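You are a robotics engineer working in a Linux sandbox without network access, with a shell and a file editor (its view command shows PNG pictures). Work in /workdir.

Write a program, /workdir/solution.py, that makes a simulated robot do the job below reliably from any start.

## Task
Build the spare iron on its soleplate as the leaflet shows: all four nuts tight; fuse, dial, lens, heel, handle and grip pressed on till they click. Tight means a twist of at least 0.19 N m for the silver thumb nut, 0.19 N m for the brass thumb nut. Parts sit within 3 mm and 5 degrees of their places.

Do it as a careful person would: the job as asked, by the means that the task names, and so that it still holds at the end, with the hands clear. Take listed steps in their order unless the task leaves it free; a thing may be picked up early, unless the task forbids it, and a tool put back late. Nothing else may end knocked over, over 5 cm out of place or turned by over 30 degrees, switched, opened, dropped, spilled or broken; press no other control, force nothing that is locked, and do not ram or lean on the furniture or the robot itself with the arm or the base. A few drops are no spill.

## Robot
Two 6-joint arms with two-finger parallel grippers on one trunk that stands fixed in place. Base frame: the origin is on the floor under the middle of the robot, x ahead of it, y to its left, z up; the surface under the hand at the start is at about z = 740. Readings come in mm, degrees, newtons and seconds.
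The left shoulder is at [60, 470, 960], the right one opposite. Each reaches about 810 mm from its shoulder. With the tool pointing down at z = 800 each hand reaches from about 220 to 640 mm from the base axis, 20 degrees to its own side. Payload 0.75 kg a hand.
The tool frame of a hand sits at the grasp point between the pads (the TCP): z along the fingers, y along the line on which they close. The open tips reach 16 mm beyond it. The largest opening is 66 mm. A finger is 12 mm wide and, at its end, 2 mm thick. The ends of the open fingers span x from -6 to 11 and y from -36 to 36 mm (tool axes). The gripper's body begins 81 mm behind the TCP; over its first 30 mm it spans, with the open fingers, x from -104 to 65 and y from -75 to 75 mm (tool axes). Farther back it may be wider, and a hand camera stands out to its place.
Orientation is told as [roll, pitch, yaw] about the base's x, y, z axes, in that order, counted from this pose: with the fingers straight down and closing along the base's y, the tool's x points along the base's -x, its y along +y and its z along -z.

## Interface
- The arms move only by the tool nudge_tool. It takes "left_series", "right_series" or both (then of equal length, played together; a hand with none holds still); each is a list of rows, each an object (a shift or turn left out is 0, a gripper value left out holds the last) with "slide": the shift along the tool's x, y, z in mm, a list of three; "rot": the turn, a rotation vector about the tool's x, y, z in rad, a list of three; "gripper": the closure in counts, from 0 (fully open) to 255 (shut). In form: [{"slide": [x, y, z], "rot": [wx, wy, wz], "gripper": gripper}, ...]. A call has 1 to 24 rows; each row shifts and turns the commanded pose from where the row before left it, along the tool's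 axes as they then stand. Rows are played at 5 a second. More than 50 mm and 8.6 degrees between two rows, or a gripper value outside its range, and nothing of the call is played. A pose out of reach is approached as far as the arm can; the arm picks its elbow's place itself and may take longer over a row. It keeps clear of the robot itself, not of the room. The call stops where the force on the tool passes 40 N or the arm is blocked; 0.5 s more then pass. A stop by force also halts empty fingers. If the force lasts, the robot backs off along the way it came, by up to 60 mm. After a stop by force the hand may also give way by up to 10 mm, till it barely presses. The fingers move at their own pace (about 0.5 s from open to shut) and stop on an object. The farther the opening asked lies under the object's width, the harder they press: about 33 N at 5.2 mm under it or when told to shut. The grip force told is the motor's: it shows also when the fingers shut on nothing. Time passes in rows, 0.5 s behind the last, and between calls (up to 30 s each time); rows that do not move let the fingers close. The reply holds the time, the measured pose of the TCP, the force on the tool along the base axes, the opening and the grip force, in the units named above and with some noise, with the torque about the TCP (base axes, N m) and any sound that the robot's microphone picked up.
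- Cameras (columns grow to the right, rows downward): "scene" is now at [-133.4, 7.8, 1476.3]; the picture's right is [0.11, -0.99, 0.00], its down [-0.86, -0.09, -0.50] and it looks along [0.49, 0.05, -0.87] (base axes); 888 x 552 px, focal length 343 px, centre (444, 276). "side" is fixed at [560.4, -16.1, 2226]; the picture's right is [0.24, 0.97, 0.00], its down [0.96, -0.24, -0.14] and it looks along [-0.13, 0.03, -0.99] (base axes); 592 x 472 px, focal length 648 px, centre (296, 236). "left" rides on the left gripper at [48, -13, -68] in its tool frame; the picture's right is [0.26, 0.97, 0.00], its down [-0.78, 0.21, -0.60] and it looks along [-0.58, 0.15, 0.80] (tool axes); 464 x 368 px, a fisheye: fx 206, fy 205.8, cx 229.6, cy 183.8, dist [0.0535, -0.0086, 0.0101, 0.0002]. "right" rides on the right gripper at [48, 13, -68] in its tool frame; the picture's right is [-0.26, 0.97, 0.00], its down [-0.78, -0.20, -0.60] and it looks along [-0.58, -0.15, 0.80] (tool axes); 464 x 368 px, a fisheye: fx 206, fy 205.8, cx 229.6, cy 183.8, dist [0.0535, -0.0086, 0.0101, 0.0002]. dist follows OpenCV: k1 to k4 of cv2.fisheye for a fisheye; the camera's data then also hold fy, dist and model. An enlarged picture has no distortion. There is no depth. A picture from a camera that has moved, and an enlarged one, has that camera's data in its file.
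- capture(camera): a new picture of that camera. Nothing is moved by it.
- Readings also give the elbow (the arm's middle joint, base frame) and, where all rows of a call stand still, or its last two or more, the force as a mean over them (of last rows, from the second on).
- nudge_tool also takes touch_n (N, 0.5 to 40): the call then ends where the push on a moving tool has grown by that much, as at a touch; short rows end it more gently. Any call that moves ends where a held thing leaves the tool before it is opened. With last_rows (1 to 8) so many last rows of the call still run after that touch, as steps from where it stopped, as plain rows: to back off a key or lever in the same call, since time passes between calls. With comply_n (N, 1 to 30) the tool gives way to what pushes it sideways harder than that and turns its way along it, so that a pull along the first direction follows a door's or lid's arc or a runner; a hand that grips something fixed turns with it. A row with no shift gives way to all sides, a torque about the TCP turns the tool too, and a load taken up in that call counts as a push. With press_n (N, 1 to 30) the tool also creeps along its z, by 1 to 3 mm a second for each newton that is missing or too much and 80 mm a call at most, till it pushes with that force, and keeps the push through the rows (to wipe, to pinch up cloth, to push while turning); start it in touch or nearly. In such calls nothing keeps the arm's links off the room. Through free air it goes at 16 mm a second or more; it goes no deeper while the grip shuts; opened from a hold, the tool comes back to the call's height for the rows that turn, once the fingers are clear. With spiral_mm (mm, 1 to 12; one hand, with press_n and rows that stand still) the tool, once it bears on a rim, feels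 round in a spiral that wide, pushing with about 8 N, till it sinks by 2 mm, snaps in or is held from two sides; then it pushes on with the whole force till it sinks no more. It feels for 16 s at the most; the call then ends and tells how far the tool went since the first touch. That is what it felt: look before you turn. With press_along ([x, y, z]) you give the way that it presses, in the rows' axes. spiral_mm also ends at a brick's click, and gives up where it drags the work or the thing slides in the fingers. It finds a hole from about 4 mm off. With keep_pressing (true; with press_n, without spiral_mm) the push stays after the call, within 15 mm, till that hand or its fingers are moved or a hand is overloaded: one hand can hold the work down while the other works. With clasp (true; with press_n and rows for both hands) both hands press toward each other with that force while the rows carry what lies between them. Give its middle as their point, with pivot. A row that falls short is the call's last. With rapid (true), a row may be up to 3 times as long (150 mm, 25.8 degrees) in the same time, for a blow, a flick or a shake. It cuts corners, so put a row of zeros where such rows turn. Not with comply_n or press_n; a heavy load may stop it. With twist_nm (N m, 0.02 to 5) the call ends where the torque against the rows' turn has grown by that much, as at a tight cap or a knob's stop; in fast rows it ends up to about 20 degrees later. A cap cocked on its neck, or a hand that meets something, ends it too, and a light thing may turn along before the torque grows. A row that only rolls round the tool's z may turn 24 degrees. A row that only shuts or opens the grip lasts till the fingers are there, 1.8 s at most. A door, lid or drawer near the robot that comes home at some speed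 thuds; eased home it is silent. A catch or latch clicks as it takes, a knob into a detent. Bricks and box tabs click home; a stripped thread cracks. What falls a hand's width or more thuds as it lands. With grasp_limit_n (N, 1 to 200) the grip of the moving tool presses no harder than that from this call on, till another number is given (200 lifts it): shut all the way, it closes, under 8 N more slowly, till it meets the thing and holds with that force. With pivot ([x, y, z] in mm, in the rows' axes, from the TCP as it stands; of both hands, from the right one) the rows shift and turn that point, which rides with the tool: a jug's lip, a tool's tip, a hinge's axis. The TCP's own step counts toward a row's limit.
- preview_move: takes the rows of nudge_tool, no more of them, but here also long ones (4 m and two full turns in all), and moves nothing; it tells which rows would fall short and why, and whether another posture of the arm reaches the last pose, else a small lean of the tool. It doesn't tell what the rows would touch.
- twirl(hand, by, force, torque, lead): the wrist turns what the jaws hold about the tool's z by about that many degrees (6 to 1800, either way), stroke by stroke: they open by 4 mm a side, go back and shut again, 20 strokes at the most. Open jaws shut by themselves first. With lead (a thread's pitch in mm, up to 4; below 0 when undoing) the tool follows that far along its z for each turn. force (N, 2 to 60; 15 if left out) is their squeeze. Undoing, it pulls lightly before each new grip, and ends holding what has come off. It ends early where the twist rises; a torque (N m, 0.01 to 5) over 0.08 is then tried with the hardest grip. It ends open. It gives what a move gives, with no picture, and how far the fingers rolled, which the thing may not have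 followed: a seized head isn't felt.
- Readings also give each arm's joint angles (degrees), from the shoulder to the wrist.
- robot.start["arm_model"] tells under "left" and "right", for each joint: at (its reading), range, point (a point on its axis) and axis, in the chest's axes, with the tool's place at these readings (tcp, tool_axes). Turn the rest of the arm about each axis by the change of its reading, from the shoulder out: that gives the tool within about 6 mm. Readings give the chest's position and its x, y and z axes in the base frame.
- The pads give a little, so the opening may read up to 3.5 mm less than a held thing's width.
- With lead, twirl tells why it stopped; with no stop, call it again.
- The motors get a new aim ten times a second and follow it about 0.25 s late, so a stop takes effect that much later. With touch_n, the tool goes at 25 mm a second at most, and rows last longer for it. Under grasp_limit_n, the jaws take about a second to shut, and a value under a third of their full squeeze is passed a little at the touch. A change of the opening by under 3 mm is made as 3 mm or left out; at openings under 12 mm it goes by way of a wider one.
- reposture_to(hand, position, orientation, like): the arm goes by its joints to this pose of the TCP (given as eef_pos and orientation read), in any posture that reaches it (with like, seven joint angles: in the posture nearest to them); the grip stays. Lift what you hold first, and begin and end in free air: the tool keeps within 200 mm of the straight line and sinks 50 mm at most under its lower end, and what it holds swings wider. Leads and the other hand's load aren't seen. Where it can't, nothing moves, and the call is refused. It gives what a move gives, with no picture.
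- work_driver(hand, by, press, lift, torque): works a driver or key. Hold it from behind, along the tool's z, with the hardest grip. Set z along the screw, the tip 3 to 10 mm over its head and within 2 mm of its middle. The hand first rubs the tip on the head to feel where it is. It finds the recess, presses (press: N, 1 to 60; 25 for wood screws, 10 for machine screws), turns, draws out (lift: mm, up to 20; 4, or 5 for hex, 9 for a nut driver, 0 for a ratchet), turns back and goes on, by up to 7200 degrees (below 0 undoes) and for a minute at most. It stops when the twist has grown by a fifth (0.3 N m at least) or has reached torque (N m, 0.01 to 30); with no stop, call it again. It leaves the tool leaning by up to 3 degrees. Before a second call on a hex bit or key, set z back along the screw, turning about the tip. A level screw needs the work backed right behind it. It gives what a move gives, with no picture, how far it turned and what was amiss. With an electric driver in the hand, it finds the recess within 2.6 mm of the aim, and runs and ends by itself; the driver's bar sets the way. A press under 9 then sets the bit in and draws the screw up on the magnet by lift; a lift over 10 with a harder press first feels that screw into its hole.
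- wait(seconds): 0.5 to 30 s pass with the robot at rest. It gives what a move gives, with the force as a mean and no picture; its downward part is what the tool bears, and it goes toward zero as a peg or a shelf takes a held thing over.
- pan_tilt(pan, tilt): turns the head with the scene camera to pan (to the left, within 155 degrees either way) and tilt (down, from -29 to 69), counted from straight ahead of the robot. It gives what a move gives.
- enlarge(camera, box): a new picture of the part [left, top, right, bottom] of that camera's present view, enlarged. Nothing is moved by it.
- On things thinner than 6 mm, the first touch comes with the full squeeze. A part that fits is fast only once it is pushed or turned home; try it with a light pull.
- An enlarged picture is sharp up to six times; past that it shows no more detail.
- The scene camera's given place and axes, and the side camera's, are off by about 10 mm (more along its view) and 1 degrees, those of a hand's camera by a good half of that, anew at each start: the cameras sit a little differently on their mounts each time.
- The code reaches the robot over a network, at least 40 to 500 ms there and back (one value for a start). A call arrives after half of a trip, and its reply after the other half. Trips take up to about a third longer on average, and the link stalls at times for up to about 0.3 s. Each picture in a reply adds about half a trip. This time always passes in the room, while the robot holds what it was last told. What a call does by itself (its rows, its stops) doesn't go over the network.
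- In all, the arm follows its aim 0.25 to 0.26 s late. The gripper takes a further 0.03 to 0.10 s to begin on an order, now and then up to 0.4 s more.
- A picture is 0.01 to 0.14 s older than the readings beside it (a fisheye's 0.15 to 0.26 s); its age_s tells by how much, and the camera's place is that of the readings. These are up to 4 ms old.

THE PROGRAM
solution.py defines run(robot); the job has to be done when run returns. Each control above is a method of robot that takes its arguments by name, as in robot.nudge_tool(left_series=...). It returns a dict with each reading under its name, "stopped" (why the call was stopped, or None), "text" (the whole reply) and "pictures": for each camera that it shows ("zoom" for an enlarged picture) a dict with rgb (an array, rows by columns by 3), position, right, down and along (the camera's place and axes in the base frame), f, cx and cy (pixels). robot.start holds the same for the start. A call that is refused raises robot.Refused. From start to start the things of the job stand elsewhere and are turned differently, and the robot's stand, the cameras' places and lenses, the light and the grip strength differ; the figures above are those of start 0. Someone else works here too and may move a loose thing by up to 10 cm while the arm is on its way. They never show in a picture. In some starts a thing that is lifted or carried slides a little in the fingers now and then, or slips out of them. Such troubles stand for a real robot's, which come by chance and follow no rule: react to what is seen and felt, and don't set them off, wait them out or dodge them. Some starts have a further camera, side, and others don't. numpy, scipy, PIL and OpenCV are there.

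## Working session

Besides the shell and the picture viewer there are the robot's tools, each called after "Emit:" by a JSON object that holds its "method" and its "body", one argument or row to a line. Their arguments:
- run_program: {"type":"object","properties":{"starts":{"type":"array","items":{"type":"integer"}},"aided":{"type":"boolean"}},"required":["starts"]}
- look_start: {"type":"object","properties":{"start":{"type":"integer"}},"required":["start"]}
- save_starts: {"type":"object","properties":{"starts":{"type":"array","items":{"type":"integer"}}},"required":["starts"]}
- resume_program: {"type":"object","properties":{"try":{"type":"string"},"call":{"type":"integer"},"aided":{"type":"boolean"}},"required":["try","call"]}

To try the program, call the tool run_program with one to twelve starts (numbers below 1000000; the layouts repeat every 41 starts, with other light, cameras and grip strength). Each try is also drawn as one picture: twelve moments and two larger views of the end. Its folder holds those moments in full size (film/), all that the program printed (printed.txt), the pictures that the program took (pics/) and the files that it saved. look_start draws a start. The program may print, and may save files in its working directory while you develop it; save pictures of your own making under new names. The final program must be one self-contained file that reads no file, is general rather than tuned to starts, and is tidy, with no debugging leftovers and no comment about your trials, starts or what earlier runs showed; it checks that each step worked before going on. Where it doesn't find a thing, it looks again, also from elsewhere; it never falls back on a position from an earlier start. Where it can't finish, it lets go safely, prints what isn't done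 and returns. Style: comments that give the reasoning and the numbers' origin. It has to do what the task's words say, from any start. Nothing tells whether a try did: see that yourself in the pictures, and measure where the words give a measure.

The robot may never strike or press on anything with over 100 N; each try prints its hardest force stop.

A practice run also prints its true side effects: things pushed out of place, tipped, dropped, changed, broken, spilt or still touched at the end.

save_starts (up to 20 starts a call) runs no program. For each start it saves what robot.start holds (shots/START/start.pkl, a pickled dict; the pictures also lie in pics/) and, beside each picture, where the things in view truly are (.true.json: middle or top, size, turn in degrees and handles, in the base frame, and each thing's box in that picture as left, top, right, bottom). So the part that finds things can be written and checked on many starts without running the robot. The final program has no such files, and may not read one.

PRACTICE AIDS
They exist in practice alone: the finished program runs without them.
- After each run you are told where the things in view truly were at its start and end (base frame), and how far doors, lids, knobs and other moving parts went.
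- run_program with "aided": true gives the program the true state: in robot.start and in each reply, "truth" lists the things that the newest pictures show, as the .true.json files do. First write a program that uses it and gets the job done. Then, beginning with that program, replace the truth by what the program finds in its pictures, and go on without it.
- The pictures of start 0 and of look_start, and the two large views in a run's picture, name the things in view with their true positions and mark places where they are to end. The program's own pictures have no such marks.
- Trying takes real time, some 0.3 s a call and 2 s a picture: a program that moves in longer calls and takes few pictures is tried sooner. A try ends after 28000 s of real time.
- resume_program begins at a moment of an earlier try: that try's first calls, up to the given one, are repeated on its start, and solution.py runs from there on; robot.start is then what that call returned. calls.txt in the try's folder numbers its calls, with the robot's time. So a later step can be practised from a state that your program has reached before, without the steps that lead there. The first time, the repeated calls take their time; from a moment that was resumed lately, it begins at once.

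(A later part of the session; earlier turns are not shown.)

```bash
cd /workdir; cat src/40_arm.py
```

```text
# ---------------------------------------------------------------------------------------------------------------------
# The arms. All poses here are true poses in the bench's axes; joint angles are those that the motors read.
# ---------------------------------------------------------------------------------------------------------------------

# Links, from robot.start["arm_model"]: the upper arm is cranked, 300 mm along and 60 mm across.
UPPER_ARM, CRANK, FOREARM, HAND = math.hypot(300, 60), math.atan2(60, 300), 300.0, 199.8
DOWN = np.diag([-1.0, 1.0, -1.0])  # the tool's axes at roll, pitch and yaw 0
# Kept inside the real ranges by the friction band, and away from a straight elbow (11) and a straight wrist (0).
JOINT_RANGE = np.radians([[-120, 120], [-80, 64], [32, 155], [-130, 130], [10, 118], [-171, 171]])
STIFFNESS = np.array([150, 500, 400, 150, 115, 30]) * 1e3  # N mm per radian, from pressing on the table


def spin(axis, angles):
    """Rotation matrices about y (1) or z (2) for an array of angles."""
    R = np.zeros((*np.shape(angles), 3, 3))
    i, j = (axis + 1) % 3, (axis + 2) % 3
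    R[..., axis, axis] = 1
    R[..., i, i] = R[..., j, j] = np.cos(angles)
    R[..., j, i] = np.sin(angles)
    R[..., i, j] = -R[..., j, i]
    return R


def forward(q):
    """The tool's pose from the shoulder, for one set of joint angles or an array of them."""
    q = np.moveaxis(np.asarray(q), -1, 0)
    waist = spin(2, q[0])
    forearm = waist @ spin(1, q[1] + q[2])
    T = np.zeros((*q.shape[1:], 4, 4))
    T[..., :3, :3] = forearm @ spin(2, q[3]) @ spin(1, q[4]) @ spin(2, q[5])
    T[..., :3, 3] = UPPER_ARM * (waist @ spin(1, q[1] + CRANK))[..., 2] + FOREARM * forearm[..., 2] + HAND * T[..., :3, 2]
    T[..., 3, 3] = 1
    return T


def inverse(T):
    """The joint angles (elbow up, wrist bent down) for poses from the shoulder. Beyond reach the elbow is straight."""
    x, y, z = np.moveaxis(T[..., :3, 3] - HAND * T[..., :3, 2], -1, 0)
    bend = np.arccos(np.clip((x * x + y * y + z * z - UPPER_ARM ** 2 - FOREARM ** 2) / (2 * UPPER_ARM * FOREARM), -1, 1))
    waist, elbow = np.arctan2(y, x), bend + CRANK
    shoulder = np.arctan2(np.hypot(x, y), z) - np.arctan2(FOREARM * np.sin(bend), UPPER_ARM + FOREARM * np.cos(bend)) - CRANK
    M = np.swapaxes(spin(2, waist) @ spin(1, shoulder + elbow), -1, -2) @ T[..., :3, :3]
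    return np.stack([waist, shoulder, elbow, np.arctan2(M[..., 1, 2], M[..., 0, 2]),
                     np.arccos(np.clip(M[..., 2, 2], -1, 1)), np.arctan2(M[..., 2, 1], -M[..., 2, 0])], -1)


def joint_room(q):
    """How far (radians) the joint nearest to the end of its range is from it; negative beyond it."""
    return np.minimum(q - JOINT_RANGE[:, 0], JOINT_RANGE[:, 1] - q).min(-1)


def wrist_radius(q):
    return UPPER_ARM * np.sin(q[..., 1] + CRANK) + FOREARM * np.sin(q[..., 1] + q[..., 2])


def eased(length):
    """Fractions of a way that is so many full rows long: it starts within two rows and stops within three."""
    for n in itertools.count(1):
        k = np.arange(n)
        steps = np.minimum(1, np.minimum((k + 1) / 2, (n - k) / 3))
        if steps.sum() >= length:
            return np.cumsum(steps) / steps.sum()


class Trouble(Exception):
    """A step did not go as planned."""


class Arm:
    """One arm with its hand camera.

    The readings are some degrees off the true pose. A Kalman filter learns why from every picture of the bench. Its
    state is the offset of each joint, the part of that which changes with posture, the sag of three joints, and small
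    errors in the places of the shoulder and of the tool.
    """
    OFFSETS, LOCAL, SAG, SHOULDER, TOOL = slice(0, 6), slice(6, 12), slice(12, 15), slice(15, 21), slice(21, 27)
    LOCAL_SPREAD = np.radians([0.08, 0.1, 0.1, 0.2, 0.2, 0.2])

    def __init__(self, robot, side):
        self.robot, self.side = robot, side
        self.way = 1 if side == "left" else -1
        self.shoulder = shift(60, 470 * self.way, 960)
        self.base = shift(0, 0, -TABLE_Z)  # the robot's base in the bench's axes, once the bench is found
        self.state = np.zeros(27)
        self.covariance = np.diag(np.square([*np.radians([1, 1.3, 1.3, 2.3, 2, 2.3]), *self.LOCAL_SPREAD,
                                             *np.radians([0.7, 0.7, 0.7]), 16, 16, 2, *np.radians([0.15, 0.15, 1]),
                                             0.5, 0.5, 0.5, *np.radians([0.3, 0.3, 0.3])]))
        self.read(robot.start)
        self.aim, self.last_seen = self.q.copy(), self.q.copy()
        self.moving = np.ones(6)  # the way each joint was last driven
        self.extra = np.zeros((2, 6))  # the lag that the friction model misses, going down and going up
        self.told_mount = self.mount = self.wide = None

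    # Where the tool is --------------------------------------------------------------------------------------------

    def read(self, reply):
        told = pose(Rotation.from_euler("xyz", reply[self.side + "_orientation"], degrees=True).as_matrix() @ DOWN,
                    reply[self.side + "_eef_pos"])
        self.q = inverse(inv(self.shoulder) @ told)
        self.width = reply[self.side + "_width"]
        self.force = self.base[:3, :3] @ reply[self.side + "_force"]
        self.torque = self.base[:3, :3] @ reply[self.side + "_torque"]
        self.reply = reply

    def nearness(self, q):
        """How much of the posture's own error, as last seen, still holds at q."""
        return np.exp(-np.linalg.norm((q - self.last_seen) * [1, 1, 1, 0.5, 0.5, 0.3], axis=-1, keepdims=True) / 0.35)

    def joint_errors(self, q, state):
        errors = state[self.OFFSETS] + self.nearness(q) * state[self.LOCAL]
        pitch = q[..., 1] + q[..., 2]
        errors[..., [1, 2, 4]] += state[self.SAG] * np.stack([wrist_radius(q) / 500 - 1, np.sin(pitch) - 1,
                                                              np.sin(pitch + q[..., 4])], -1)
        return errors

    def tool(self, q=None, state=None):
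        q, state = self.q if q is None else q, self.state if state is None else state
        return (from_six(state[self.SHOULDER]) @ self.base @ self.shoulder @ forward(q + self.joint_errors(q, state))
                @ from_six(state[self.TOOL]))

    def joints(self, T):
        """The joint angles that put the tool at T (one pose or an array of them)."""
        true = inverse(inv(from_six(self.state[self.SHOULDER]) @ self.base @ self.shoulder) @ T
                       @ inv(from_six(self.state[self.TOOL])))
        return true - self.joint_errors(true - self.joint_errors(true, self.state), self.state)

    def sensitivity(self, point):
        """How the hand's true pose (shift at a point, turn) changes with each number of the filter's state."""
        back = inv(self.tool())
        moves = [shift(-point) @ self.tool(state=self.state + 1e-5 * e) @ back @ shift(point) for e in np.eye(27)]
        return np.array([six(move) for move in moves]).T / 1e-5

    def uncertainty(self, point):
        """The covariance of the hand's true pose, about a point."""
        keep = np.ones(27)
        keep[self.LOCAL] = near = self.nearness(self.q)[0]
        self.state, self.last_seen = self.state * keep, self.q.copy()
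        self.covariance = self.covariance * np.outer(keep, keep)
        self.covariance[self.LOCAL, self.LOCAL] += np.diag(self.LOCAL_SPREAD ** 2) * max(1 - near ** 2, 0.01)
        J = self.sensitivity(point)
        return J @ self.covariance @ J.T

    def learn(self, bench):
        """Takes in a fit of the bench. It seemed displaced by as much as the hand truly is the other way."""
        J = self.sensitivity(BENCH.middle)
        prior = np.linalg.inv(J @ self.covariance @ J.T)
        gain = self.covariance @ J.T @ prior
        self.state = self.state - gain @ bench.step
        self.covariance = self.covariance - gain @ (np.linalg.inv(prior) - np.linalg.inv(prior + bench.information)) @ gain.T

    # Looking ------------------------------------------------------------------------------------------------------

    def find_mount(self):
        """Finds where the camera truly sits, from the open fingers in its picture. They need a pale background."""
        self.read(self.robot.wait(seconds=0.5))
        view = View(self.robot.capture(camera=self.side)["pictures"][self.side])
        view.T = self.told_mount = inv(self.shoulder @ forward(self.q)) @ view.T
        found = locate([view], fingers(self.width), np.eye(4), doubt(4.5, 0.5), tries=12, enough=0.52, count=500)
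        self.mount, self.wide = inv(found.T) @ view.T, view
        return found.support > 0.42

    def take(self, picture):
        """A view from a picture of this hand's camera, whose told place also gives the newest joint angles."""
        view = View(picture, self.wide.gains)
        self.q = inverse(inv(self.shoulder) @ view.T @ inv(self.told_mount))
        view.q, view.T = self.q, self.tool() @ self.mount
        return view

    def look(self):
        return self.take(self.robot.capture(camera=self.side)["pictures"][self.side])

    def zoom(self, points, margin=10):
        """An enlarged view of points. The box is 78 pixels at least: more than six times shows nothing new."""
        self.wide.T = self.tool() @ self.mount
        p = np.clip(self.wide.project(points), 0, self.wide.size)
        side = float(np.clip(np.ptp(p, axis=0).max() + 2 * margin, 78, 300))
        low = np.clip((p.min(0) + p.max(0) - side) / 2, 0, self.wide.size - side)
        return self.take(self.robot.enlarge(camera=self.side, box=[int(b) for b in (*low, *(low + side))])["pictures"]["zoom"])

    def blinds(self):
        """The fingers, as a screen for this hand's pictures."""
        return fingers(self.width), self.tool()

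    def sight_bench(self, views, screens, tries=6):
        """Fits the bench to the views and, if they bear it out, corrects the filter and the views' poses by it."""
        covariance = self.uncertainty(BENCH.middle)
        for view in views:
            view.T = self.tool(view.q) @ self.mount
        found = locate(views, BENCH, np.eye(4), covariance, [self.blinds(), *screens], tries, count=500)
        good = found.support > 0.42 and found.count > 60 and found.surprise < 40
        if good:
            self.learn(found)
            for view in views:
                view.T = self.tool(view.q) @ self.mount
        return good

    # Moving -------------------------------------------------------------------------------------------------------

    def lag(self, q):
        """How far the command must lead each joint: gravity's sag, and friction the way the joint is moving.
        Both grow at the shoulder with the arm's reach. Measured by moving each joint to and fro."""
        reach = wrist_radius(q)
        sag = np.radians([0, -0.2 - 0.0025 * reach, -0.35, 0, -0.05, 0])
        friction = np.radians([0.13, 0.5 + 0.001 * reach, 0.45, 0.17, 0.28, 0.17])
        return sag + self.moving * friction + np.where(self.moving > 0, self.extra[1], self.extra[0])

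    def give(self, q, point, force, torque=(0, 0, 0)):
        """How far the command must lead the joints for the tool to push at a point with a force (N, N mm)."""
        back = inv(self.tool(q))
        J = np.array([six(shift(-point) @ self.tool(q + 1e-5 * e) @ back @ shift(point)) for e in np.eye(6)]) / 1e-5
        return J @ np.concatenate([force, torque]) / STIFFNESS

    def play(self, aims, opening=None, **options):
        """Commands the joint angles, a set per row. Returns why the robot stopped, or None."""
        rows, here = [], forward(self.aim)
        for there in forward(np.array(aims)):
            move = inv(here) @ there
            pieces = math.ceil(max(np.linalg.norm(move[:3, 3]) / 49, np.linalg.norm(vector_of(move)) / rad(8.5), 1e-9))
            stages = [blend(here, there, k / pieces) for k in range(pieces + 1)]
            for step in (six(inv(a) @ b) for a, b in zip(stages, stages[1:])):
                rows.append({"slide": step[:3].round(4).tolist(), "rot": step[3:].round(7).tolist()})
            here = there
        if opening is not None:
            rows[0]["gripper"] = int(round(255 * (1 - min(opening, OPEN) / OPEN)))
        self.aim = np.array(aims[-1])
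        for first in range(0, len(rows), 24):
            self.read(self.robot.nudge_tool(**{self.side + "_series": rows[first:first + 24]}, **options))
            if self.reply["stopped"]:
                self.aim = self.q.copy()  # as the robot tells: the commanded pose is now the measured one
                return self.reply["stopped"]
        return None

    def leading(self, path):
        """Commands that make the joints follow a path despite sag and friction."""
        aims, previous = [], self.q
        for q in path:
            self.moving = np.where(abs(q - previous) > rad(0.004), np.sign(q - previous), self.moving)
            aims.append(q + self.lag(q))
            previous = q
        return aims

    def follow(self, path, opening=None, free=True, rest=0, **options):
        """Follows a path of joint angles. In free air, what is missed at its end improves the friction model."""
        if joint_room(np.array(path)).min() < rad(-3):
            raise Trouble("a move would leave the arm's reach")
        aims = self.leading(path)
        stopped = self.play(aims + aims[-1:] * rest, opening, **options)
        if free and not stopped:
            missed = np.clip(path[-1] - self.q, -rad(0.6), rad(0.6))
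            self.extra += missed * np.where([self.moving < 0, self.moving > 0], 0.8, 0.4)
        return stopped

    def timed(self, waypoints, speed):
        """Rows along waypoints in joint space, at a speed in mm a second and up to 7.3 degrees a row."""
        waypoints = np.array(waypoints)
        poses = forward(waypoints)
        turns = np.linalg.norm(Rotation.from_matrix(np.swapaxes(poses[:-1, :3, :3], 1, 2) @ poses[1:, :3, :3]).as_rotvec(), axis=1)
        lengths = np.maximum(np.linalg.norm(np.diff(poses[:, :3, 3], axis=0), axis=1) / (speed / 5),
                             np.maximum(turns, abs(np.diff(waypoints, axis=0)).max(1) * 0.7) / rad(7.3))
        along = np.concatenate([[0], np.cumsum(lengths + 1e-9)])
        return np.column_stack([np.interp(eased(along[-1]) * along[-1], along, joint) for joint in waypoints.T])

    def straight(self, *poses):
        """Joint waypoints from here along straight lines through the poses."""
        poses = [self.tool(), *poses]
        return self.joints(np.array([poses[0]] + [blend(A, B, t) for A, B in zip(poses, poses[1:])
                                                  for t in np.linspace(0, 1, 9)[1:]]))

    def line(self, *poses, speed=100, **options):
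        return self.follow(self.timed(self.straight(*poses), speed), **options)

    def settle(self, T, across=0.35, along=1.0, rounds=4, point=TIP):
        """Trims the pose till a point of the tool is within so many mm of its place sideways and in height."""
        for attempt in range(rounds + 1):
            off = apply(self.tool(), point) - apply(T, point)
            if np.hypot(*off[:2]) < across and abs(off[2]) < along and np.linalg.norm(vector_of(inv(T) @ self.tool())) < rad(0.6):
                return True
            if attempt < rounds:
                self.line(T, speed=60, rest=1)
        return False

    def grip(self, opening, **options):
        return self.play([self.aim], opening, **options)

    def start_up(self):
        """Parks by an absolute move, after which the commanded pose is known exactly."""
        place = [230, 520 * self.way, 1050]  # beside the robot, out of the head camera's view of the bench
        self.read(self.robot.reposture_to(hand=self.side, position=place, orientation=[0, 0, 0]))
        self.aim = self.parked = inverse(inv(self.shoulder) @ pose(DOWN, place))


def pointing(at, heading, lean, roll=0.0):
    """A tool pose whose fingertips are at a point, leaning toward a heading. At roll 0 the camera is underneath."""
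    return shift(at) @ rot_z(heading) @ rot_y(-lean) @ pose(DOWN) @ rot_z(roll) @ shift(-TIP)


# ---------------------------------------------------------------------------------------------------------------------
# The head camera
# ---------------------------------------------------------------------------------------------------------------------

def top_view(view, xs, ys, z):
    """The colours that a view shows on a level grid (rows along y), and where it shows any."""
    X, Y = np.meshgrid(xs, ys)
    p = view.project(np.dstack([X, Y, np.full_like(X, z)]))
    return view.colours(p), view.inside(p, 1)


class Head:
    def __init__(self, robot):
        self.robot = robot
        self.wide = self.base = None

    def find_bench(self):
        """Finds the bench, and so the robot's base in the bench's axes. Other head angles are tried if need be."""
        for pan, tilt in ((0, 50), (0, 42), (12, 52), (-12, 52), (0, 60)):
            self.robot.pan_tilt(pan=pan, tilt=tilt)
            view = self.wide = View(self.robot.capture(camera="scene")["pictures"]["scene"])
            guess = self.rough_bench(view)
            found = locate([view], BENCH, guess, doubt(12, (1, 1, 2.5)), tries=6, enough=0.6, count=600)
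            if found.support > 0.4 and found.count > 300:
                # The table is level and its height known; the rest of the fit's pose is the camera's error.
                level = shift(*found.T[:2, 3], TABLE_Z) @ rot_z(math.atan2(found.T[1, 0], found.T[0, 0]))
                view.T, self.base = inv(found.T) @ view.T, inv(level)
                return
        raise Trouble("the jig and its boards are not in sight")

    @staticmethod
    def rough_bench(view, cell=6):
        """Slides and turns the pattern of two wooden boards with the slate jig between them over the table."""
        xs, ys = np.arange(-300, 1300, cell, float), np.arange(-900, 900, cell, float)
        colours, seen = top_view(view, xs, ys, TABLE_Z + BOARD_TOP)
        picture = ((likeness(colours, np.array(WOOD)) - likeness(colours, np.array(SLATE))) * seen).astype(np.float32)
        half = 85
        X, Y = np.meshgrid(*[np.arange(-half, half + 1) * cell] * 2)
        best = (-np.inf,)
        for yaw in np.radians(np.arange(-180, 180, 3)):
            x, y = X * math.cos(yaw) + Y * math.sin(yaw), Y * math.cos(yaw) - X * math.sin(yaw)
            beyond = np.maximum(abs(abs(x) - 305) - 150, abs(y + 20) - 165)  # distance outside the nearer board
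            pattern = (beyond < 0) * 1.0 - (beyond > 0) * (beyond < 30) - (abs(x) < 128) * (abs(y) < 80) * 1.5
            scores = cv2.matchTemplate(picture, pattern.astype(np.float32), cv2.TM_CCORR)
            row, column = np.unravel_index(scores.argmax(), scores.shape)
            best = max(best, (scores[row, column], xs[column + half], ys[row + half], yaw))
        return shift(best[1], best[2], TABLE_Z) @ rot_z(best[3])

    def enlarge(self, middle, width):
        """An enlarged view, so many pixels of the wide one across, about one of its pixels."""
        size = np.minimum(self.wide.size * width / self.wide.size[0], self.wide.size)
        low = np.clip(middle - size / 2, 0, self.wide.size - size)
        reply = self.robot.enlarge(camera="scene", box=[int(b) for b in (*low, *(low + size))])
        view = View(reply["pictures"]["zoom"], self.wide.gains)
        view.T = self.wide.T
        return view

    def zoom(self, points, margin=8):
        p = self.wide.project(points)
        extent = (np.ptp(p, axis=0) + 2 * margin) / self.wide.size
        return self.enlarge((p.min(0) + p.max(0)) / 2, self.wide.size[0] * max(*extent, 1 / 6))
```

```bash
cd /workdir; cat src/50_room.py; echo ------; cat dev/dv.py dev/common.py dev/e5.py dev/e6.py dev/b5.py; cat build.py; cat truth.py
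```

```text
# ---------------------------------------------------------------------------------------------------------------------
# Keeping clear of things
# ---------------------------------------------------------------------------------------------------------------------

def near_and_far(shape):
    """A finger's points: close-set near its tip, sparse behind."""
    near, far = shape.cloud(2.0), shape.cloud(7.0)
    return near[near[:, 2] > -10], far[far[:, 2] <= -10]


FINGER_POINTS = [near_and_far(shape) for shape in FINGERS]
# The rail, the camera, the housing opposite it, the motor and the wrist, from the task's figures and from pictures.
BODY_POINTS = np.vstack([shape.cloud(14.0) for shape in (
    box(-19, 19, -75, 75, -99, -72), box(35, 66, -28, 28, -92, -58), box(-104, -45, -23, 23, -135, -83),
    box(-45, 35, -30, 30, -140, -95), box(-38, 38, -35, 35, -235, -140))])


class Room:
    """A map of how high things stand on the table, in cells of 1 mm."""
    LOW, SIZE = np.array([-720, -330]), np.array([1440, 820])

    def __init__(self, items, heights=None):
        self.heights = np.zeros(self.SIZE, np.float32) if heights is None else heights.copy()
        for shape, T in items:
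            points = apply(T, shape.cloud(1.5 if shape.radius < 150 else 4.0))
            layer = np.zeros(self.SIZE, np.float32)
            np.maximum.at(layer, self.cells(points), points[:, 2])
            if shape.radius >= 150:
                layer = cv2.morphologyEx(layer, cv2.MORPH_CLOSE, np.ones((7, 7), np.uint8))
            np.maximum(self.heights, layer, out=self.heights)
        self.grown = {}

    def cells(self, points):
        return tuple(np.clip(np.rint(points[..., k] - self.LOW[k]).astype(np.intp), 0, self.SIZE[k] - 1) for k in (0, 1))

    def top(self, points, margin):
        """The greatest height within so many mm of each point."""
        if margin not in self.grown:
            form = cv2.MORPH_ELLIPSE if margin < 7 else cv2.MORPH_RECT
            self.grown[margin] = cv2.dilate(self.heights, cv2.getStructuringElement(form, (2 * margin + 1,) * 2))
        return self.grown[margin][self.cells(points)]

    def gap(self, poses, points, margin):
        """For each pose, how far the lowest of the points stays above whatever is within the margin of it."""
        W = np.swapaxes(poses[..., :3, :3].astype(np.float32) @ points.T.astype(np.float32), -1, -2) + poses[..., None, :3, 3]
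        return (W[..., 2] - self.top(W, margin)).min(-1)

    def hand_gap(self, poses, width, margin=2):
        """The same for the hand. Parts behind the fingertips are less well known and get more room."""
        gaps = [self.gap(poses, BODY_POINTS, max(margin, 8)) - 5]
        for (near, far), way in zip(FINGER_POINTS, (1, -1)):
            out = np.array([0, way * width / 2, 0])
            gaps += [self.gap(poses, near + out, margin), self.gap(poses, far + out, max(margin, 3)) - 2]
        return np.min(gaps, 0)


def raised(arm, q, level):
    """The joint angles with the fingertips lifted to a level by the shoulder, an arc that is always within reach."""
    q = q.copy()
    for _ in range(3):
        rise = max(level - apply(arm.tool(q), TIP)[2], 0) / max(wrist_radius(q), 250)
        q[[1, 4]] += -rise, rise * math.cos(q[3])
        q = np.clip(q, *JOINT_RANGE.T)
    return q


def travel(arm, goal, room, load=None, opening=None, speed=230):
    """Goes by the joints to the goal's angles, as low as is safe. load holds a carried thing's points (tool's axes)."""
    best = (-np.inf,)
    for level in (0, 80, 110, 140, 180, 230, 290):
        waypoints = [arm.q, raised(arm, arm.q, level), raised(arm, goal, level), goal]
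        poses = arm.tool(arm.timed(waypoints, 60))
        gaps = room.hand_gap(poses, OPEN if load is None else arm.width, 8)
        if load is not None:
            gaps = np.minimum(gaps, room.gap(poses, load, 8))
        # Near its ends the way may come as close to things as the ends themselves do.
        tips = poses[:, :3, 3]
        wanted = np.minimum.reduce([gaps[end] + 0.4 * np.linalg.norm(tips - tips[end], axis=1) for end in (0, -1)]).clip(max=25)
        spare = (gaps - wanted).min()
        if spare > best[0] + 1:
            best = spare, waypoints
        if spare > -1:
            break
    if arm.follow(arm.timed(best[1], speed), opening):
        raise Trouble("the arm met something on its way")


def stances(arm, point, distance, leans=(0, 15, 30, 42), above=rad(12)):
    """Tool poses from which the camera sees a point at a distance, just past the fingertips, and their joint angles."""
    sight = apply(arm.mount @ rot_x(above), (0, 0, distance))
    poses = np.array([pointing((0, 0, 0), rad(heading), rad(lean), rad(roll)) for lean in leans
                      for heading in range(0, 360, 15) for roll in ((0, 90, 180, 270) if lean else (0,))])
    poses[:, :3, 3] = point - poses[:, :3, :3] @ sight
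    q = arm.joints(poses)
    within = joint_room(q) > 0
    return poses[within], q[within]
------
# dev helpers: loads src/*.py up to a given prefix
import glob,os,pickle,json,sys,time
def _load(upto='99'):
    for f in sorted(glob.glob('/workdir/src/*.py')):
        if os.path.basename(f)[:2]<=upto: exec(compile(open(f).read(),f,'exec'),globals())
_load(os.environ.get('UPTO','99'))
from PIL import Image
np.set_printoptions(suppress=True,precision=2,linewidth=200)
sys.path.insert(0,'/workdir')
from mont import mont
def loadpic(path):
    d=json.load(open(path[:-4]+'.json')); d['rgb']=np.array(Image.open(path).convert('RGB')); return d
def draw(view,items,screens=(),scale=1,img=None,count=1500,color=(255,0,255)):
    if img is None: img=cv2.resize(view.rgb,None,fx=scale,fy=scale,interpolation=cv2.INTER_CUBIC)
    for k,(sh,T) in enumerate(items):
        E=Edges(view,sh,T,list(screens)+[it for j,it in enumerate(items) if j!=k],count)
        if not len(E): continue
        p=(E.p+0.5)*scale-0.5
        for q in np.round(p).astype(int):
            if 0<=q[0]<img.shape[1] and 0<=q[1]<img.shape[0]: img[q[1],q[0]]=color
    return img
def rectify(views,x0,x1,y0,y1,z,res=4,T=np.eye(4),grid=10):
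    # top view in frame T: columns +x, rows -y
    xs=x0+(np.arange(int((x1-x0)*res))+.5)/res; ys=y1-(np.arange(int((y1-y0)*res))+.5)/res
    X,Y=np.meshgrid(xs,ys); P=apply(T,np.dstack([X,Y,np.full_like(X,z)]))
    out=np.zeros((*X.shape,3),np.uint8)
    for v in views:
        p=v.project(P).astype(np.float32); ok=v.inside(p,0)
        out[ok]=cv2.remap(v.rgb,p,None,cv2.INTER_CUBIC)[ok]
    if grid:
        for x in np.arange(np.ceil(x0/grid)*grid,x1,grid):
            c=int((x-x0)*res); out[::4,c]=(255,0,0); cv2.putText(out,'%d'%x,(c+1,10),0,0.33,(0,0,255),1)
        for y in np.arange(np.ceil(y0/grid)*grid+1e-6,y1,grid):
            c=int((y1-y)*res); out[c,::4]=(255,0,0); cv2.putText(out,'%d'%round(y),(1,c-1),0,0.33,(0,0,255),1)
    return out
def tpose(t): return shift(t['centre'])@rot_z(rad(t['yaw']))
def run005():
    P='/workdir/runs/005_start0/pics/%03d_zoom.png'
    C=pickle.load(open('/workdir/dev/cam005.pkl','rb'))
    g1,g2=[white_balance(loadpic('/workdir/runs/005_start0/pics/000_%s.png'%c)['rgb']) for c in ('side','scene')]
    side=[View(loadpic(P%i),g1) for i in range(82,102,2)]; scene=[View(loadpic(P%i),g2) for i in range(83,102,2)]
    for v in side: v.T=C['side']
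    for v in scene: v.T=C['scene']
    return side,scene
J0=shift(480,39,740)@rot_z(rad(-90))
def triang(v1,p1,v2,p2):
    A=np.zeros((3,3)); b=np.zeros(3)
    for v,p in ((v1,p1),(v2,p2)):
        d=v.rays(np.array(p,float)); M=np.eye(3)-np.outer(d,d); A+=M; b+=M@v.T[:3,3]
    return np.linalg.solve(A,b)
def camtool(side):
    s=1 if side=='left' else -1
    u,_,vt=np.linalg.svd(np.array([[.256*s,.9667,0],[-.7758,.2054*s,-.5966],[-.5767,.1528*s,.8025]]).T); return pose(u@vt,(47.5,-12.6*s,-68.5))
def loadlog(run):
    L=pickle.load(open('/workdir/runs/%s/log.pkl'%run,'rb')); out=[]
    for e in L:
        if 'png' in e:
            rgb=cv2.imdecode(e['png'],cv2.IMREAD_UNCHANGED); T=e['T']
            pic=dict(rgb=rgb,right=T[:3,0],down=T[:3,1],along=T[:3,2],position=T[:3,3],f=e['f'][0],fy=e['f'][1],cx=e['centre'][0]+.5,cy=e['centre'][1]+.5)
            if e['dist'] is not None: pic.update(dist=e['dist'],model='fisheye')
            v=View(pic,e['gains']); v.q=e['q']; e['v']=v
        out.append(e)
    return out
def bright(rgb):
    k=200/np.percentile(rgb.max(2),97); return np.clip(rgb*max(k,1),0,255).astype(np.uint8)
import os,pickle,time
np.set_printoptions(suppress=True,precision=2,linewidth=200)
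START=int(os.getcwd().split('start')[-1]) if 'start' in os.getcwd() else -1
LOG=[]
def keep(tag,v,**k):
    ok,buf=cv2.imencode('.png',v.rgb)
    LOG.append(dict(tag=tag,png=buf,T=v.T.copy(),f=v.f,centre=v.centre,dist=v.dist,gains=v.gains,q=getattr(v,'q',None),**k))
def save():
    pickle.dump(LOG,open('log.pkl','wb'))
class Spy:
    def __init__(s,robot):
        s.r=robot; s.start=robot.start; s.Refused=robot.Refused; s.f=open('spy.txt','w'); s.n=0; s.truth={}; s.note(robot.start)
    def note(s,r):
        t=r.get('truth')
        if t:
            for x in (t if isinstance(t,list) else t.get('things',[])): s.truth[(x['name'],tuple(x['centre']))]=x
    def __getattr__(s,name):
        def call(**k):
            r=getattr(s.r,name)(**k); s.n+=1; s.note(r)
            s.f.write('#%d %s %s\n'%(s.n,name,{a:(len(b) if a.endswith('series') else b) for a,b in k.items()}))
            if name not in('capture','enlarge'): s.f.write('   '+' | '.join(l for l in r['text'].splitlines() if not l.startswith(('chest','head pan')) and not any(w in l for w in('_elbow','_orientation','_eef_pos')))[:900]+'\n')
            s.f.flush(); return r
        return call
CLOSE={0:None,33:('white spacer','red fuse','orange lamp lens'),37:('white terminal block','orange lamp lens'),9:('red fuse',),39:('orange lamp lens',),30:('white terminal block',)}
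def run(robot):
    try: collect(Spy(robot))
    finally: save()
def collect(robot):
    t0=time.time(); c0=time.process_time()
    arms=[Arm(robot,s) for s in ('left','right')]
    for a in arms: a.start_up()
    head=Head(robot); head.find_bench(); keep('scene',head.wide,base=head.base)
    truth={}
    def note(r):
        for t in r.get('truth',[]) if isinstance(r.get('truth'),list) else r.get('truth',{}).get('things',[]): truth[(t['name'],tuple(t['centre']))]=t
    note(robot.start); note(robot.capture(camera='scene'))
    LOG.append(dict(tag='truth',things=list(truth.values())))
    for Y in (-110,150):
        for X in (-450,-150,150,450):
            keep('tile',head.enlarge(head.wide.project(np.array([X,Y,0.])),148))
    items=[(BENCH,np.eye(4)),(box(-260,260,160,330,0,270),np.eye(4)),(box(-700,700,330,480,0,150),np.eye(4)),
           (box(350,470,20,160,0,135),np.eye(4)),(box(60,360,-240,-130,0,75),np.eye(4))]
    if START: items.append((box(60,560,-250,260,0,70),np.eye(4)))
    room=Room(items+[(box(-560,560,-250,260,0,45),np.eye(4))])
    for a in arms:
        a.base=head.base
        print(a.side,'mount',a.find_mount())
        keep('mount',a.wide,side=a.side,mount=a.mount,told=a.told_mount)
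        def visit(point,dist,want,gap=15):
            P,Q=stances(a,np.array(point,float),dist)
            ok=room.hand_gap(P,OPEN,8)>gap
            if not ok.any(): return False
            P,Q=P[ok],Q[ok]
            d=unit(np.array(point)-(P@a.mount)[:,:3,3])
            k=np.argmax(d@unit(want)-0.02*np.abs(Q-a.q).max(1))
            travel(a,Q[k],room); a.read(robot.wait(seconds=0.5)); a.missed=np.degrees(Q[k]-a.q); LOG.append(dict(tag='move',side=a.side,goal=Q[k],q=a.q.copy(),aim=a.aim.copy(),moving=a.moving.copy(),n=robot.n))
            return True
        out=-a.base[:3,:3]@a.shoulder[:3,3]-a.base[:3,3]; h0=math.atan2(out[1],out[0])
        def D(dh,el): return np.array([math.cos(h0+rad(dh))*math.cos(rad(el)),math.sin(h0+rad(dh))*math.cos(rad(el)),-math.sin(rad(el))])
        def sight(tag):
            v=a.look(); before=a.tool()
            cov=a.uncertainty(BENCH.middle); v.T=a.tool()@a.mount
            f=locate([v],BENCH,np.eye(4),cov,[a.blinds()],6,count=500)
            good=f.support>0.42 and f.count>60 and f.surprise<40
            seen=inv(f.T)@v.T
            if good: a.learn(f)
            v.T=a.tool()@a.mount
            keep(tag,v,side=a.side,seen=seen,good=good,width=a.width,moving=a.moving.copy())
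            if not good: print('%s %s q'%(a.side[0],tag),np.degrees(a.q).round(0),'sup %.2f n%d sur %.0f'%(f.support,f.count,f.surprise),'tip',apply(a.tool(),TIP)-apply(before,TIP),'missed',a.missed)
        for dist,dh,el in ((280,0,45),(200,0,35),(200,50,40),(200,-50,40),(170,20,70),(170,-30,65),(150,0,30)):
            if visit((-25*a.way,0,40),dist,D(dh,el),30 if dist>250 else 15):
                sight('cal')
                if START==0 and dist<250:
                    for pts in ([[-100,-50,20],[-100,50,20],[-40,0,85],[-40,50,20],[-40,-50,20]],[[20,0,85],[100,0,20],[20,45,20],[20,-45,20]]):
                        keep('jig',a.zoom(np.array(pts,float)),side=a.side,width=a.width)
        if START in CLOSE:
            B=from_six(a.state[15:21])@a.base if START else inv(shift(480,39,740)@rot_z(rad(-90)))
            things=[(t['name'],apply(B,t['centre']),max(t['size'])) for t in truth.values() if not START or t['tilt']>45]
            room=Room(items+[(box(-t['size'][0]/2,t['size'][0]/2,-t['size'][1]/2,t['size'][1]/2,-20,t['foot_top_z'][1]-t['centre'][2]),B@shift(t['centre'])@rot_z(rad(t['yaw']))) for t in truth.values()]+[(box(-450,-280,-160,-100,0,30),np.eye(4))])
            things+=[('grip',np.array([-365,-130,22.]),160),('heel',np.array([415,90,70.]),120),('handle',np.array([165,-180,35.]),165),('pegs',np.array([-220,-35,12.]),75)]
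            done=set()
            for name,c,size in sorted(things,key=lambda t:t[1][1]):
                if c[0]*a.way>0 or name in done and 'nut' not in name or CLOSE[START] is not None and name not in CLOSE[START]: continue
                done.add(name)
                out=c-apply(a.base,a.shoulder[:3,3]); h0=math.atan2(out[1],out[0])
                for dh,el in ((-75,30),(0,20),(75,30),(0,80)):
                    if visit(c,135+0.4*size,D(dh,el),10):
                        v=a.look(); keep('wide',v,side=a.side,name=name,width=a.width)
                        v=a.zoom(c+np.array(list(itertools.product((-1,1),repeat=3)))*(size/2+4)*[.75,.75,min(.75,25/size)]); keep('part',v,side=a.side,name=name,width=a.width)
        LOG.append(dict(tag='state',side=a.side,state=a.state,base=a.base,extra=a.extra))
        0 and print('state',np.degrees(a.state[:6]),np.degrees(a.state[12:15]),a.state[15:18],a.state[21:24])
        travel(a,a.parked,room)
    print('real %.0f cpu %.0f sim %.0f'%(time.time()-t0,time.process_time()-c0,a.reply['clock']))
def run(robot):
    try: test(Spy(robot))
    finally: save()
def test(robot):
    arms=[Arm(robot,s) for s in ('left','right')]
    for a in arms: a.start_up()
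    rng=np.random.default_rng(START)
    a=arms[START%2]
    def rec(tag,goal): LOG.append(dict(tag=tag,goal=goal.copy(),q=a.q.copy(),aim=a.aim.copy(),t=a.reply['clock'],force=a.force.copy(),torque=a.torque.copy()))
    for P,h,lean in (((500,40*a.way,130),-45*a.way,28),((450,330*a.way,130),-20*a.way,0),((560,0,130),-70*a.way,38)):
        T=pointing(P,rad(h),rad(lean))
        q0=a.joints(T)
        a.follow(a.timed([a.q,q0],200),rest=1); rec('go',q0)
        # raw responses: the command is led by a chosen amount from neutral, then put back to neutral
        for k in range(22):
            sag=np.radians([0,-0.2-0.0025*wrist_radius(q0),-0.35,0,-0.05,0]); fr=np.radians([0.13,0.5+0.001*wrist_radius(q0),0.45,0.17,0.28,0.17])
            s=np.where(abs(a.q-q0)>rad(.8),np.sign(q0-a.q),rng.choice([-1,1],6))
            lead=s*(fr*rng.uniform(.6,1.2,6)+np.radians(rng.uniform(0,.45,6)))
            q=a.q.copy(); a.play([q+sag+lead]); rec('pulse',q)
            if k%2: q=a.q.copy(); a.play([q+sag]); rec('relax',q); a.read(robot.wait(seconds=1.5)); rec('wait',q)
        for k in range(3):
            a.line(shift(0,0,-15)@T,speed=60); rec('down',a.joints(shift(0,0,-15)@T))
            for z in (-22,-28,-33,-38):
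                a.line(shift(0,0,z)@T,speed=40); rec('step',a.joints(shift(0,0,z)@T))
            a.line(shift(*rng.normal(0,8,2),10)@T,speed=100)
from dv import *
import PIL.ImageDraw as ID
W=300; img=Image.new('RGB',(6*W,3*W),'white'); d=ID.Draw(img)
for s in range(3):
    L=pickle.load(open('/workdir/runs/012_start%d/log.pkl'%s,'rb')); blk=-1; rel=[]; wait=[]; steps=[]
    for e in L:
        if e['tag']=='go': blk+=1; q0=e['goal']; sag=np.radians([0,-0.2-0.0025*wrist_radius(q0),-0.35,0,-0.05,0])
        if e['tag']=='pulse':
            lead=np.degrees(e['aim']-e['goal']-sag); mv=np.degrees(e['q']-e['goal'])
            for j in range(6):
                sc=[.7,2,1.2,.7,.9,.7][j]; x=j*W+W/2+lead[j]/sc*W/2; y=s*W+W/2-mv[j]/.8*W/2
                d.ellipse([x-2,y-2,x+2,y+2],fill=['red','green','blue'][blk])
        if e['tag'] in('relax','wait'): (rel if e['tag']=='relax' else wait).append(np.r_[np.degrees(e['q']-e['goal']),forward(e['q'])[:3,3]-forward(e['goal'])[:3,3]])
        if e['tag'] in('step','down'): steps.append(forward(e['q'])[:3,3]-forward(e['goal'])[:3,3])
    print('relax',np.mean(rel,0),np.std(rel,0)); print('wait ',np.mean(wait,0),np.std(wait,0))
    steps=np.array(steps).reshape(3,3,5,3); print('lateral',np.hypot(steps[...,0],steps[...,1]).reshape(9,5).round(1).tolist()); print('z rms',steps[...,2].std((0,1)))
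    for j in range(6):
        d.line([j*W,s*W+W/2,j*W+W,s*W+W/2],fill='gray'); d.line([j*W+W/2,s*W,j*W+W/2,s*W+W],fill='gray'); d.rectangle([j*W,s*W,j*W+W,s*W+W],outline='black'); d.text((j*W+4,s*W+4),'J%d x +-%.1f y +-0.8'%(j+1,[.7,2,1.2,.7,.9,.7][j]),fill='black')
img.save('/workdir/pics/n16.png')
import sys,glob,os
# build.py [upto] [tail files]: concatenates src/* (+ dev tails) into solution.py
upto=sys.argv[1] if len(sys.argv)>1 else '99'
s=''.join(open(f).read() for f in sorted(glob.glob('/workdir/src/*.py')) if os.path.basename(f)[:2]<=upto)
for f in sys.argv[2:]: s+='\n\n'+open(f).read()
compile(s,'solution.py','exec'); open('/workdir/solution.py','w').write(s); print(len(s.splitlines()),'lines')
import json,glob,collections
import numpy as np
def things(i):
    seen={}
    for f in glob.glob(f'/workdir/shots/{i}/pics/*.true.json'):
        for t in json.load(open(f))['things']:
            seen[(t['name'],tuple(t['centre']))]=t
    return list(seen.values())
```

View /workdir/start0/pics/000_scene.png

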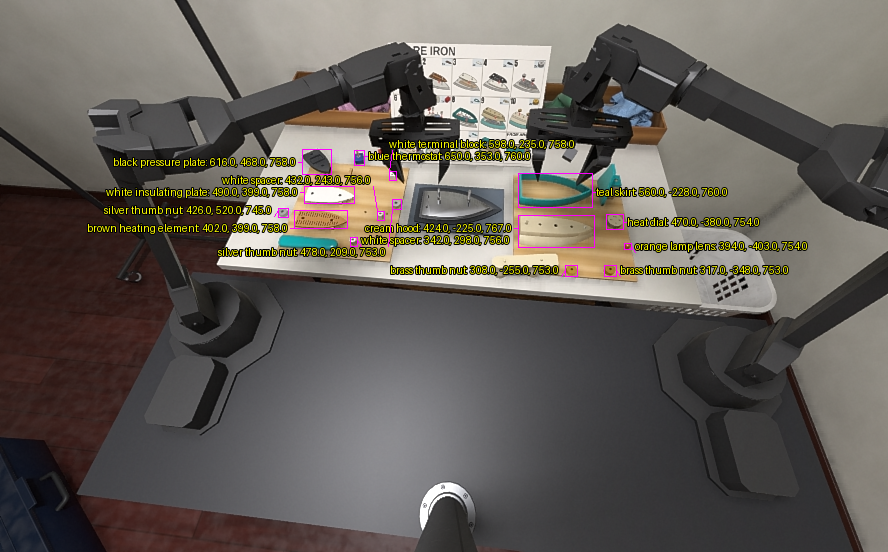

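```bash
cd /workdir; head -c 3500 runs/012_start0/spy.txt; echo; ls runs/012_start0; head -20 runs/012_start0/calls.txt
```

```text
#1 reposture_to {'hand': 'left', 'position': [230, 520, 1050], 'orientation': [0, 0, 0]}
   clock: 2.1 | left_force: [6.4, 1.0, 3.3] | left_torque: [0.02, -0.25, -0.01] | left_width: 65.9 | left_finger_force: 0.0 | left_joint angles: [-16.1, -33.9, 0.0, 122.9, 0.0, 91.6, -16.2] | right_force: [1.7, 2.5, 2.4] | right_torque: [-0.19, 0.18, 0.01] | right_width: 65.9 | right_finger_force: 0.0 | right_joint angles: [50.9, 11.5, 0.0, 76.6, 0.0, 92.6, 50.8]
#2 reposture_to {'hand': 'right', 'position': [230, -520, 1050], 'orientation': [0, 0, 0]}
   clock: 4.2 | left_force: [5.8, 0.9, 2.1] | left_torque: [0.06, -0.22, 0.01] | left_width: 65.9 | left_finger_force: 0.1 | left_joint angles: [-16.3, -34.0, 0.0, 123.0, 0.0, 91.7, -16.3] | right_force: [7.4, -1.2, 4.2] | right_torque: [-0.02, -0.04, -0.02] | right_width: 65.9 | right_finger_force: 0.2 | right_joint angles: [-16.1, -33.8, 0.0, 122.8, 0.0, 91.8, -16.1]
#3 nudge_tool {'left_series': 21}
   clock: 8.9 | left_force: [-8.9, 9.8, 0.6] | left_torque: [0.25, 0.14, 0.01] | left_width: 65.9 | left_finger_force: 0.1 | left_joint angles: [44.2, 38.0, 0.0, 70.8, 0.5, 43.0, -0.9] | right_force: [5.2, -1.1, 3.1] | right_torque: [-0.08, -0.03, -0.02] | right_width: 65.9 | right_finger_force: 0.0 | right_joint angles: [-16.3, -33.9, 0.0, 123.0, 0.0, 91.8, -16.2] | left joints allow a turn about the tool's z of: [170.0, -170.0]
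#4 nudge_tool {'left_series': 1}
   clock: 9.7 | left_force: [1.3, -1.6, 2.0] | left_torque: [0.02, -0.08, -0.04] | left_width: 65.9 | left_finger_force: 0.1 | left_joint angles: [43.8, 38.2, 0.0, 70.9, 1.0, 43.0, -0.6] | right_force: [6.2, -0.6, 2.9] | right_torque: [-0.05, -0.04, -0.02] | right_width: 65.9 | right_finger_force: 0.0 | right_joint angles: [-16.3, -33.9, 0.0, 123.1, 0.0, 91.8, -16.2] | left joints allow a turn about the tool's z of: [170.0, -170.0]
#5 nudge_tool {'left_series': 1}
   clock: 10.6 | left_force: [1.0, -1.1, -3.1] | left_torque: [0.02, 0.07, -0.01] | left_width: 65.9 | left_finger_force: 0.0 | left_joint angles: [43.6, 38.2, 0.0, 70.7, 0.7, 42.5, -1.3] | right_force: [5.4, 0.1, 3.1] | right_torque: [-0.04, -0.03, -0.04] | right_width: 65.9 | right_finger_force: 0.0 | right_joint angles: [-16.3, -33.9, 0.0, 123.1, 0.0, 91.8, -16.2] | left joints allow a turn about the tool's z of: [170.0, -170.0]
#6 nudge_tool {'left_series': 1}
   clock: 11.4 | left_force: [-3.1, 3.2, -2.2] | left_torque: [-0.1, -0.12, 0.0] | left_width: 65.9 | left_finger_force: 0.2 | left_joint angles: [43.6, 38.2, 0.0, 70.6, 0.5, 42.7, -1.2] | right_force: [5.6, -2.4, 3.6] | right_torque: [-0.05, 0.02, -0.02] | right_width: 65.9 | right_finger_force: 0.1 | right_joint angles: [-16.3, -33.9, 0.0, 123.1, 0.0, 91.8, -16.3] | left joints allow a turn about the tool's z of: [170.0, -170.0]
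#7 wait {'seconds': 1.5}
   clock: 13.4 | left_force: [-2.6, 2.7, -0.8] | left_mean force: [-3.04, 2.83, -1.65] | left_torque: [-0.04, -0.17, 0.01] | left_width: 65.9 | left_finger_force: 0.0 | left_joint angles: [43.6, 38.2, 0.0, 70.6, 0.5, 42.7, -1.2] | right_force: [4.7, -1.4, 2.0] | right_mean force: [5.19, -0.69, 2.29] | right_torque: [0.0, 0.07, -0.02] | right_width: 65.9 | right_finger_force: 0.0 | right_joint angles: [-16.4, -34.0, 0.0, 123.2, 0.0, 91.8, -16.3]
#8 nudge_tool {'left_series': 1}
   clock: 14.2 | left_force: [0.9, -1.0, 2.4] | left_torque: [-0.19, -0.13, -0.01] | left_width: 65.9 | left_finger_force: 0.1 | left_joint angles: [43.4, 38.2, 0.0, 70.9, 1.0, 42.8, -1.1] | right_forc
calls.txt
film
film.png
log.pkl
pics
printed.txt
solution.py
spy.txt
1 2.1 s reposture_to
2 4.2 s reposture_to
3 8.9 s nudge_tool
4 9.7 s nudge_tool
5 10.6 s nudge_tool
6 11.4 s nudge_tool
7 13.4 s wait
8 14.2 s nudge_tool
9 14.9 s nudge_tool
10 15.7 s nudge_tool
11 17.7 s wait
12 18.5 s nudge_tool
13 19.2 s nudge_tool
14 20.0 s nudge_tool
15 22.0 s wait
16 22.8 s nudge_tool
17 23.5 s nudge_tool
18 24.4 s nudge_tool
19 26.4 s wait
20 27.2 s nudge_tool
```

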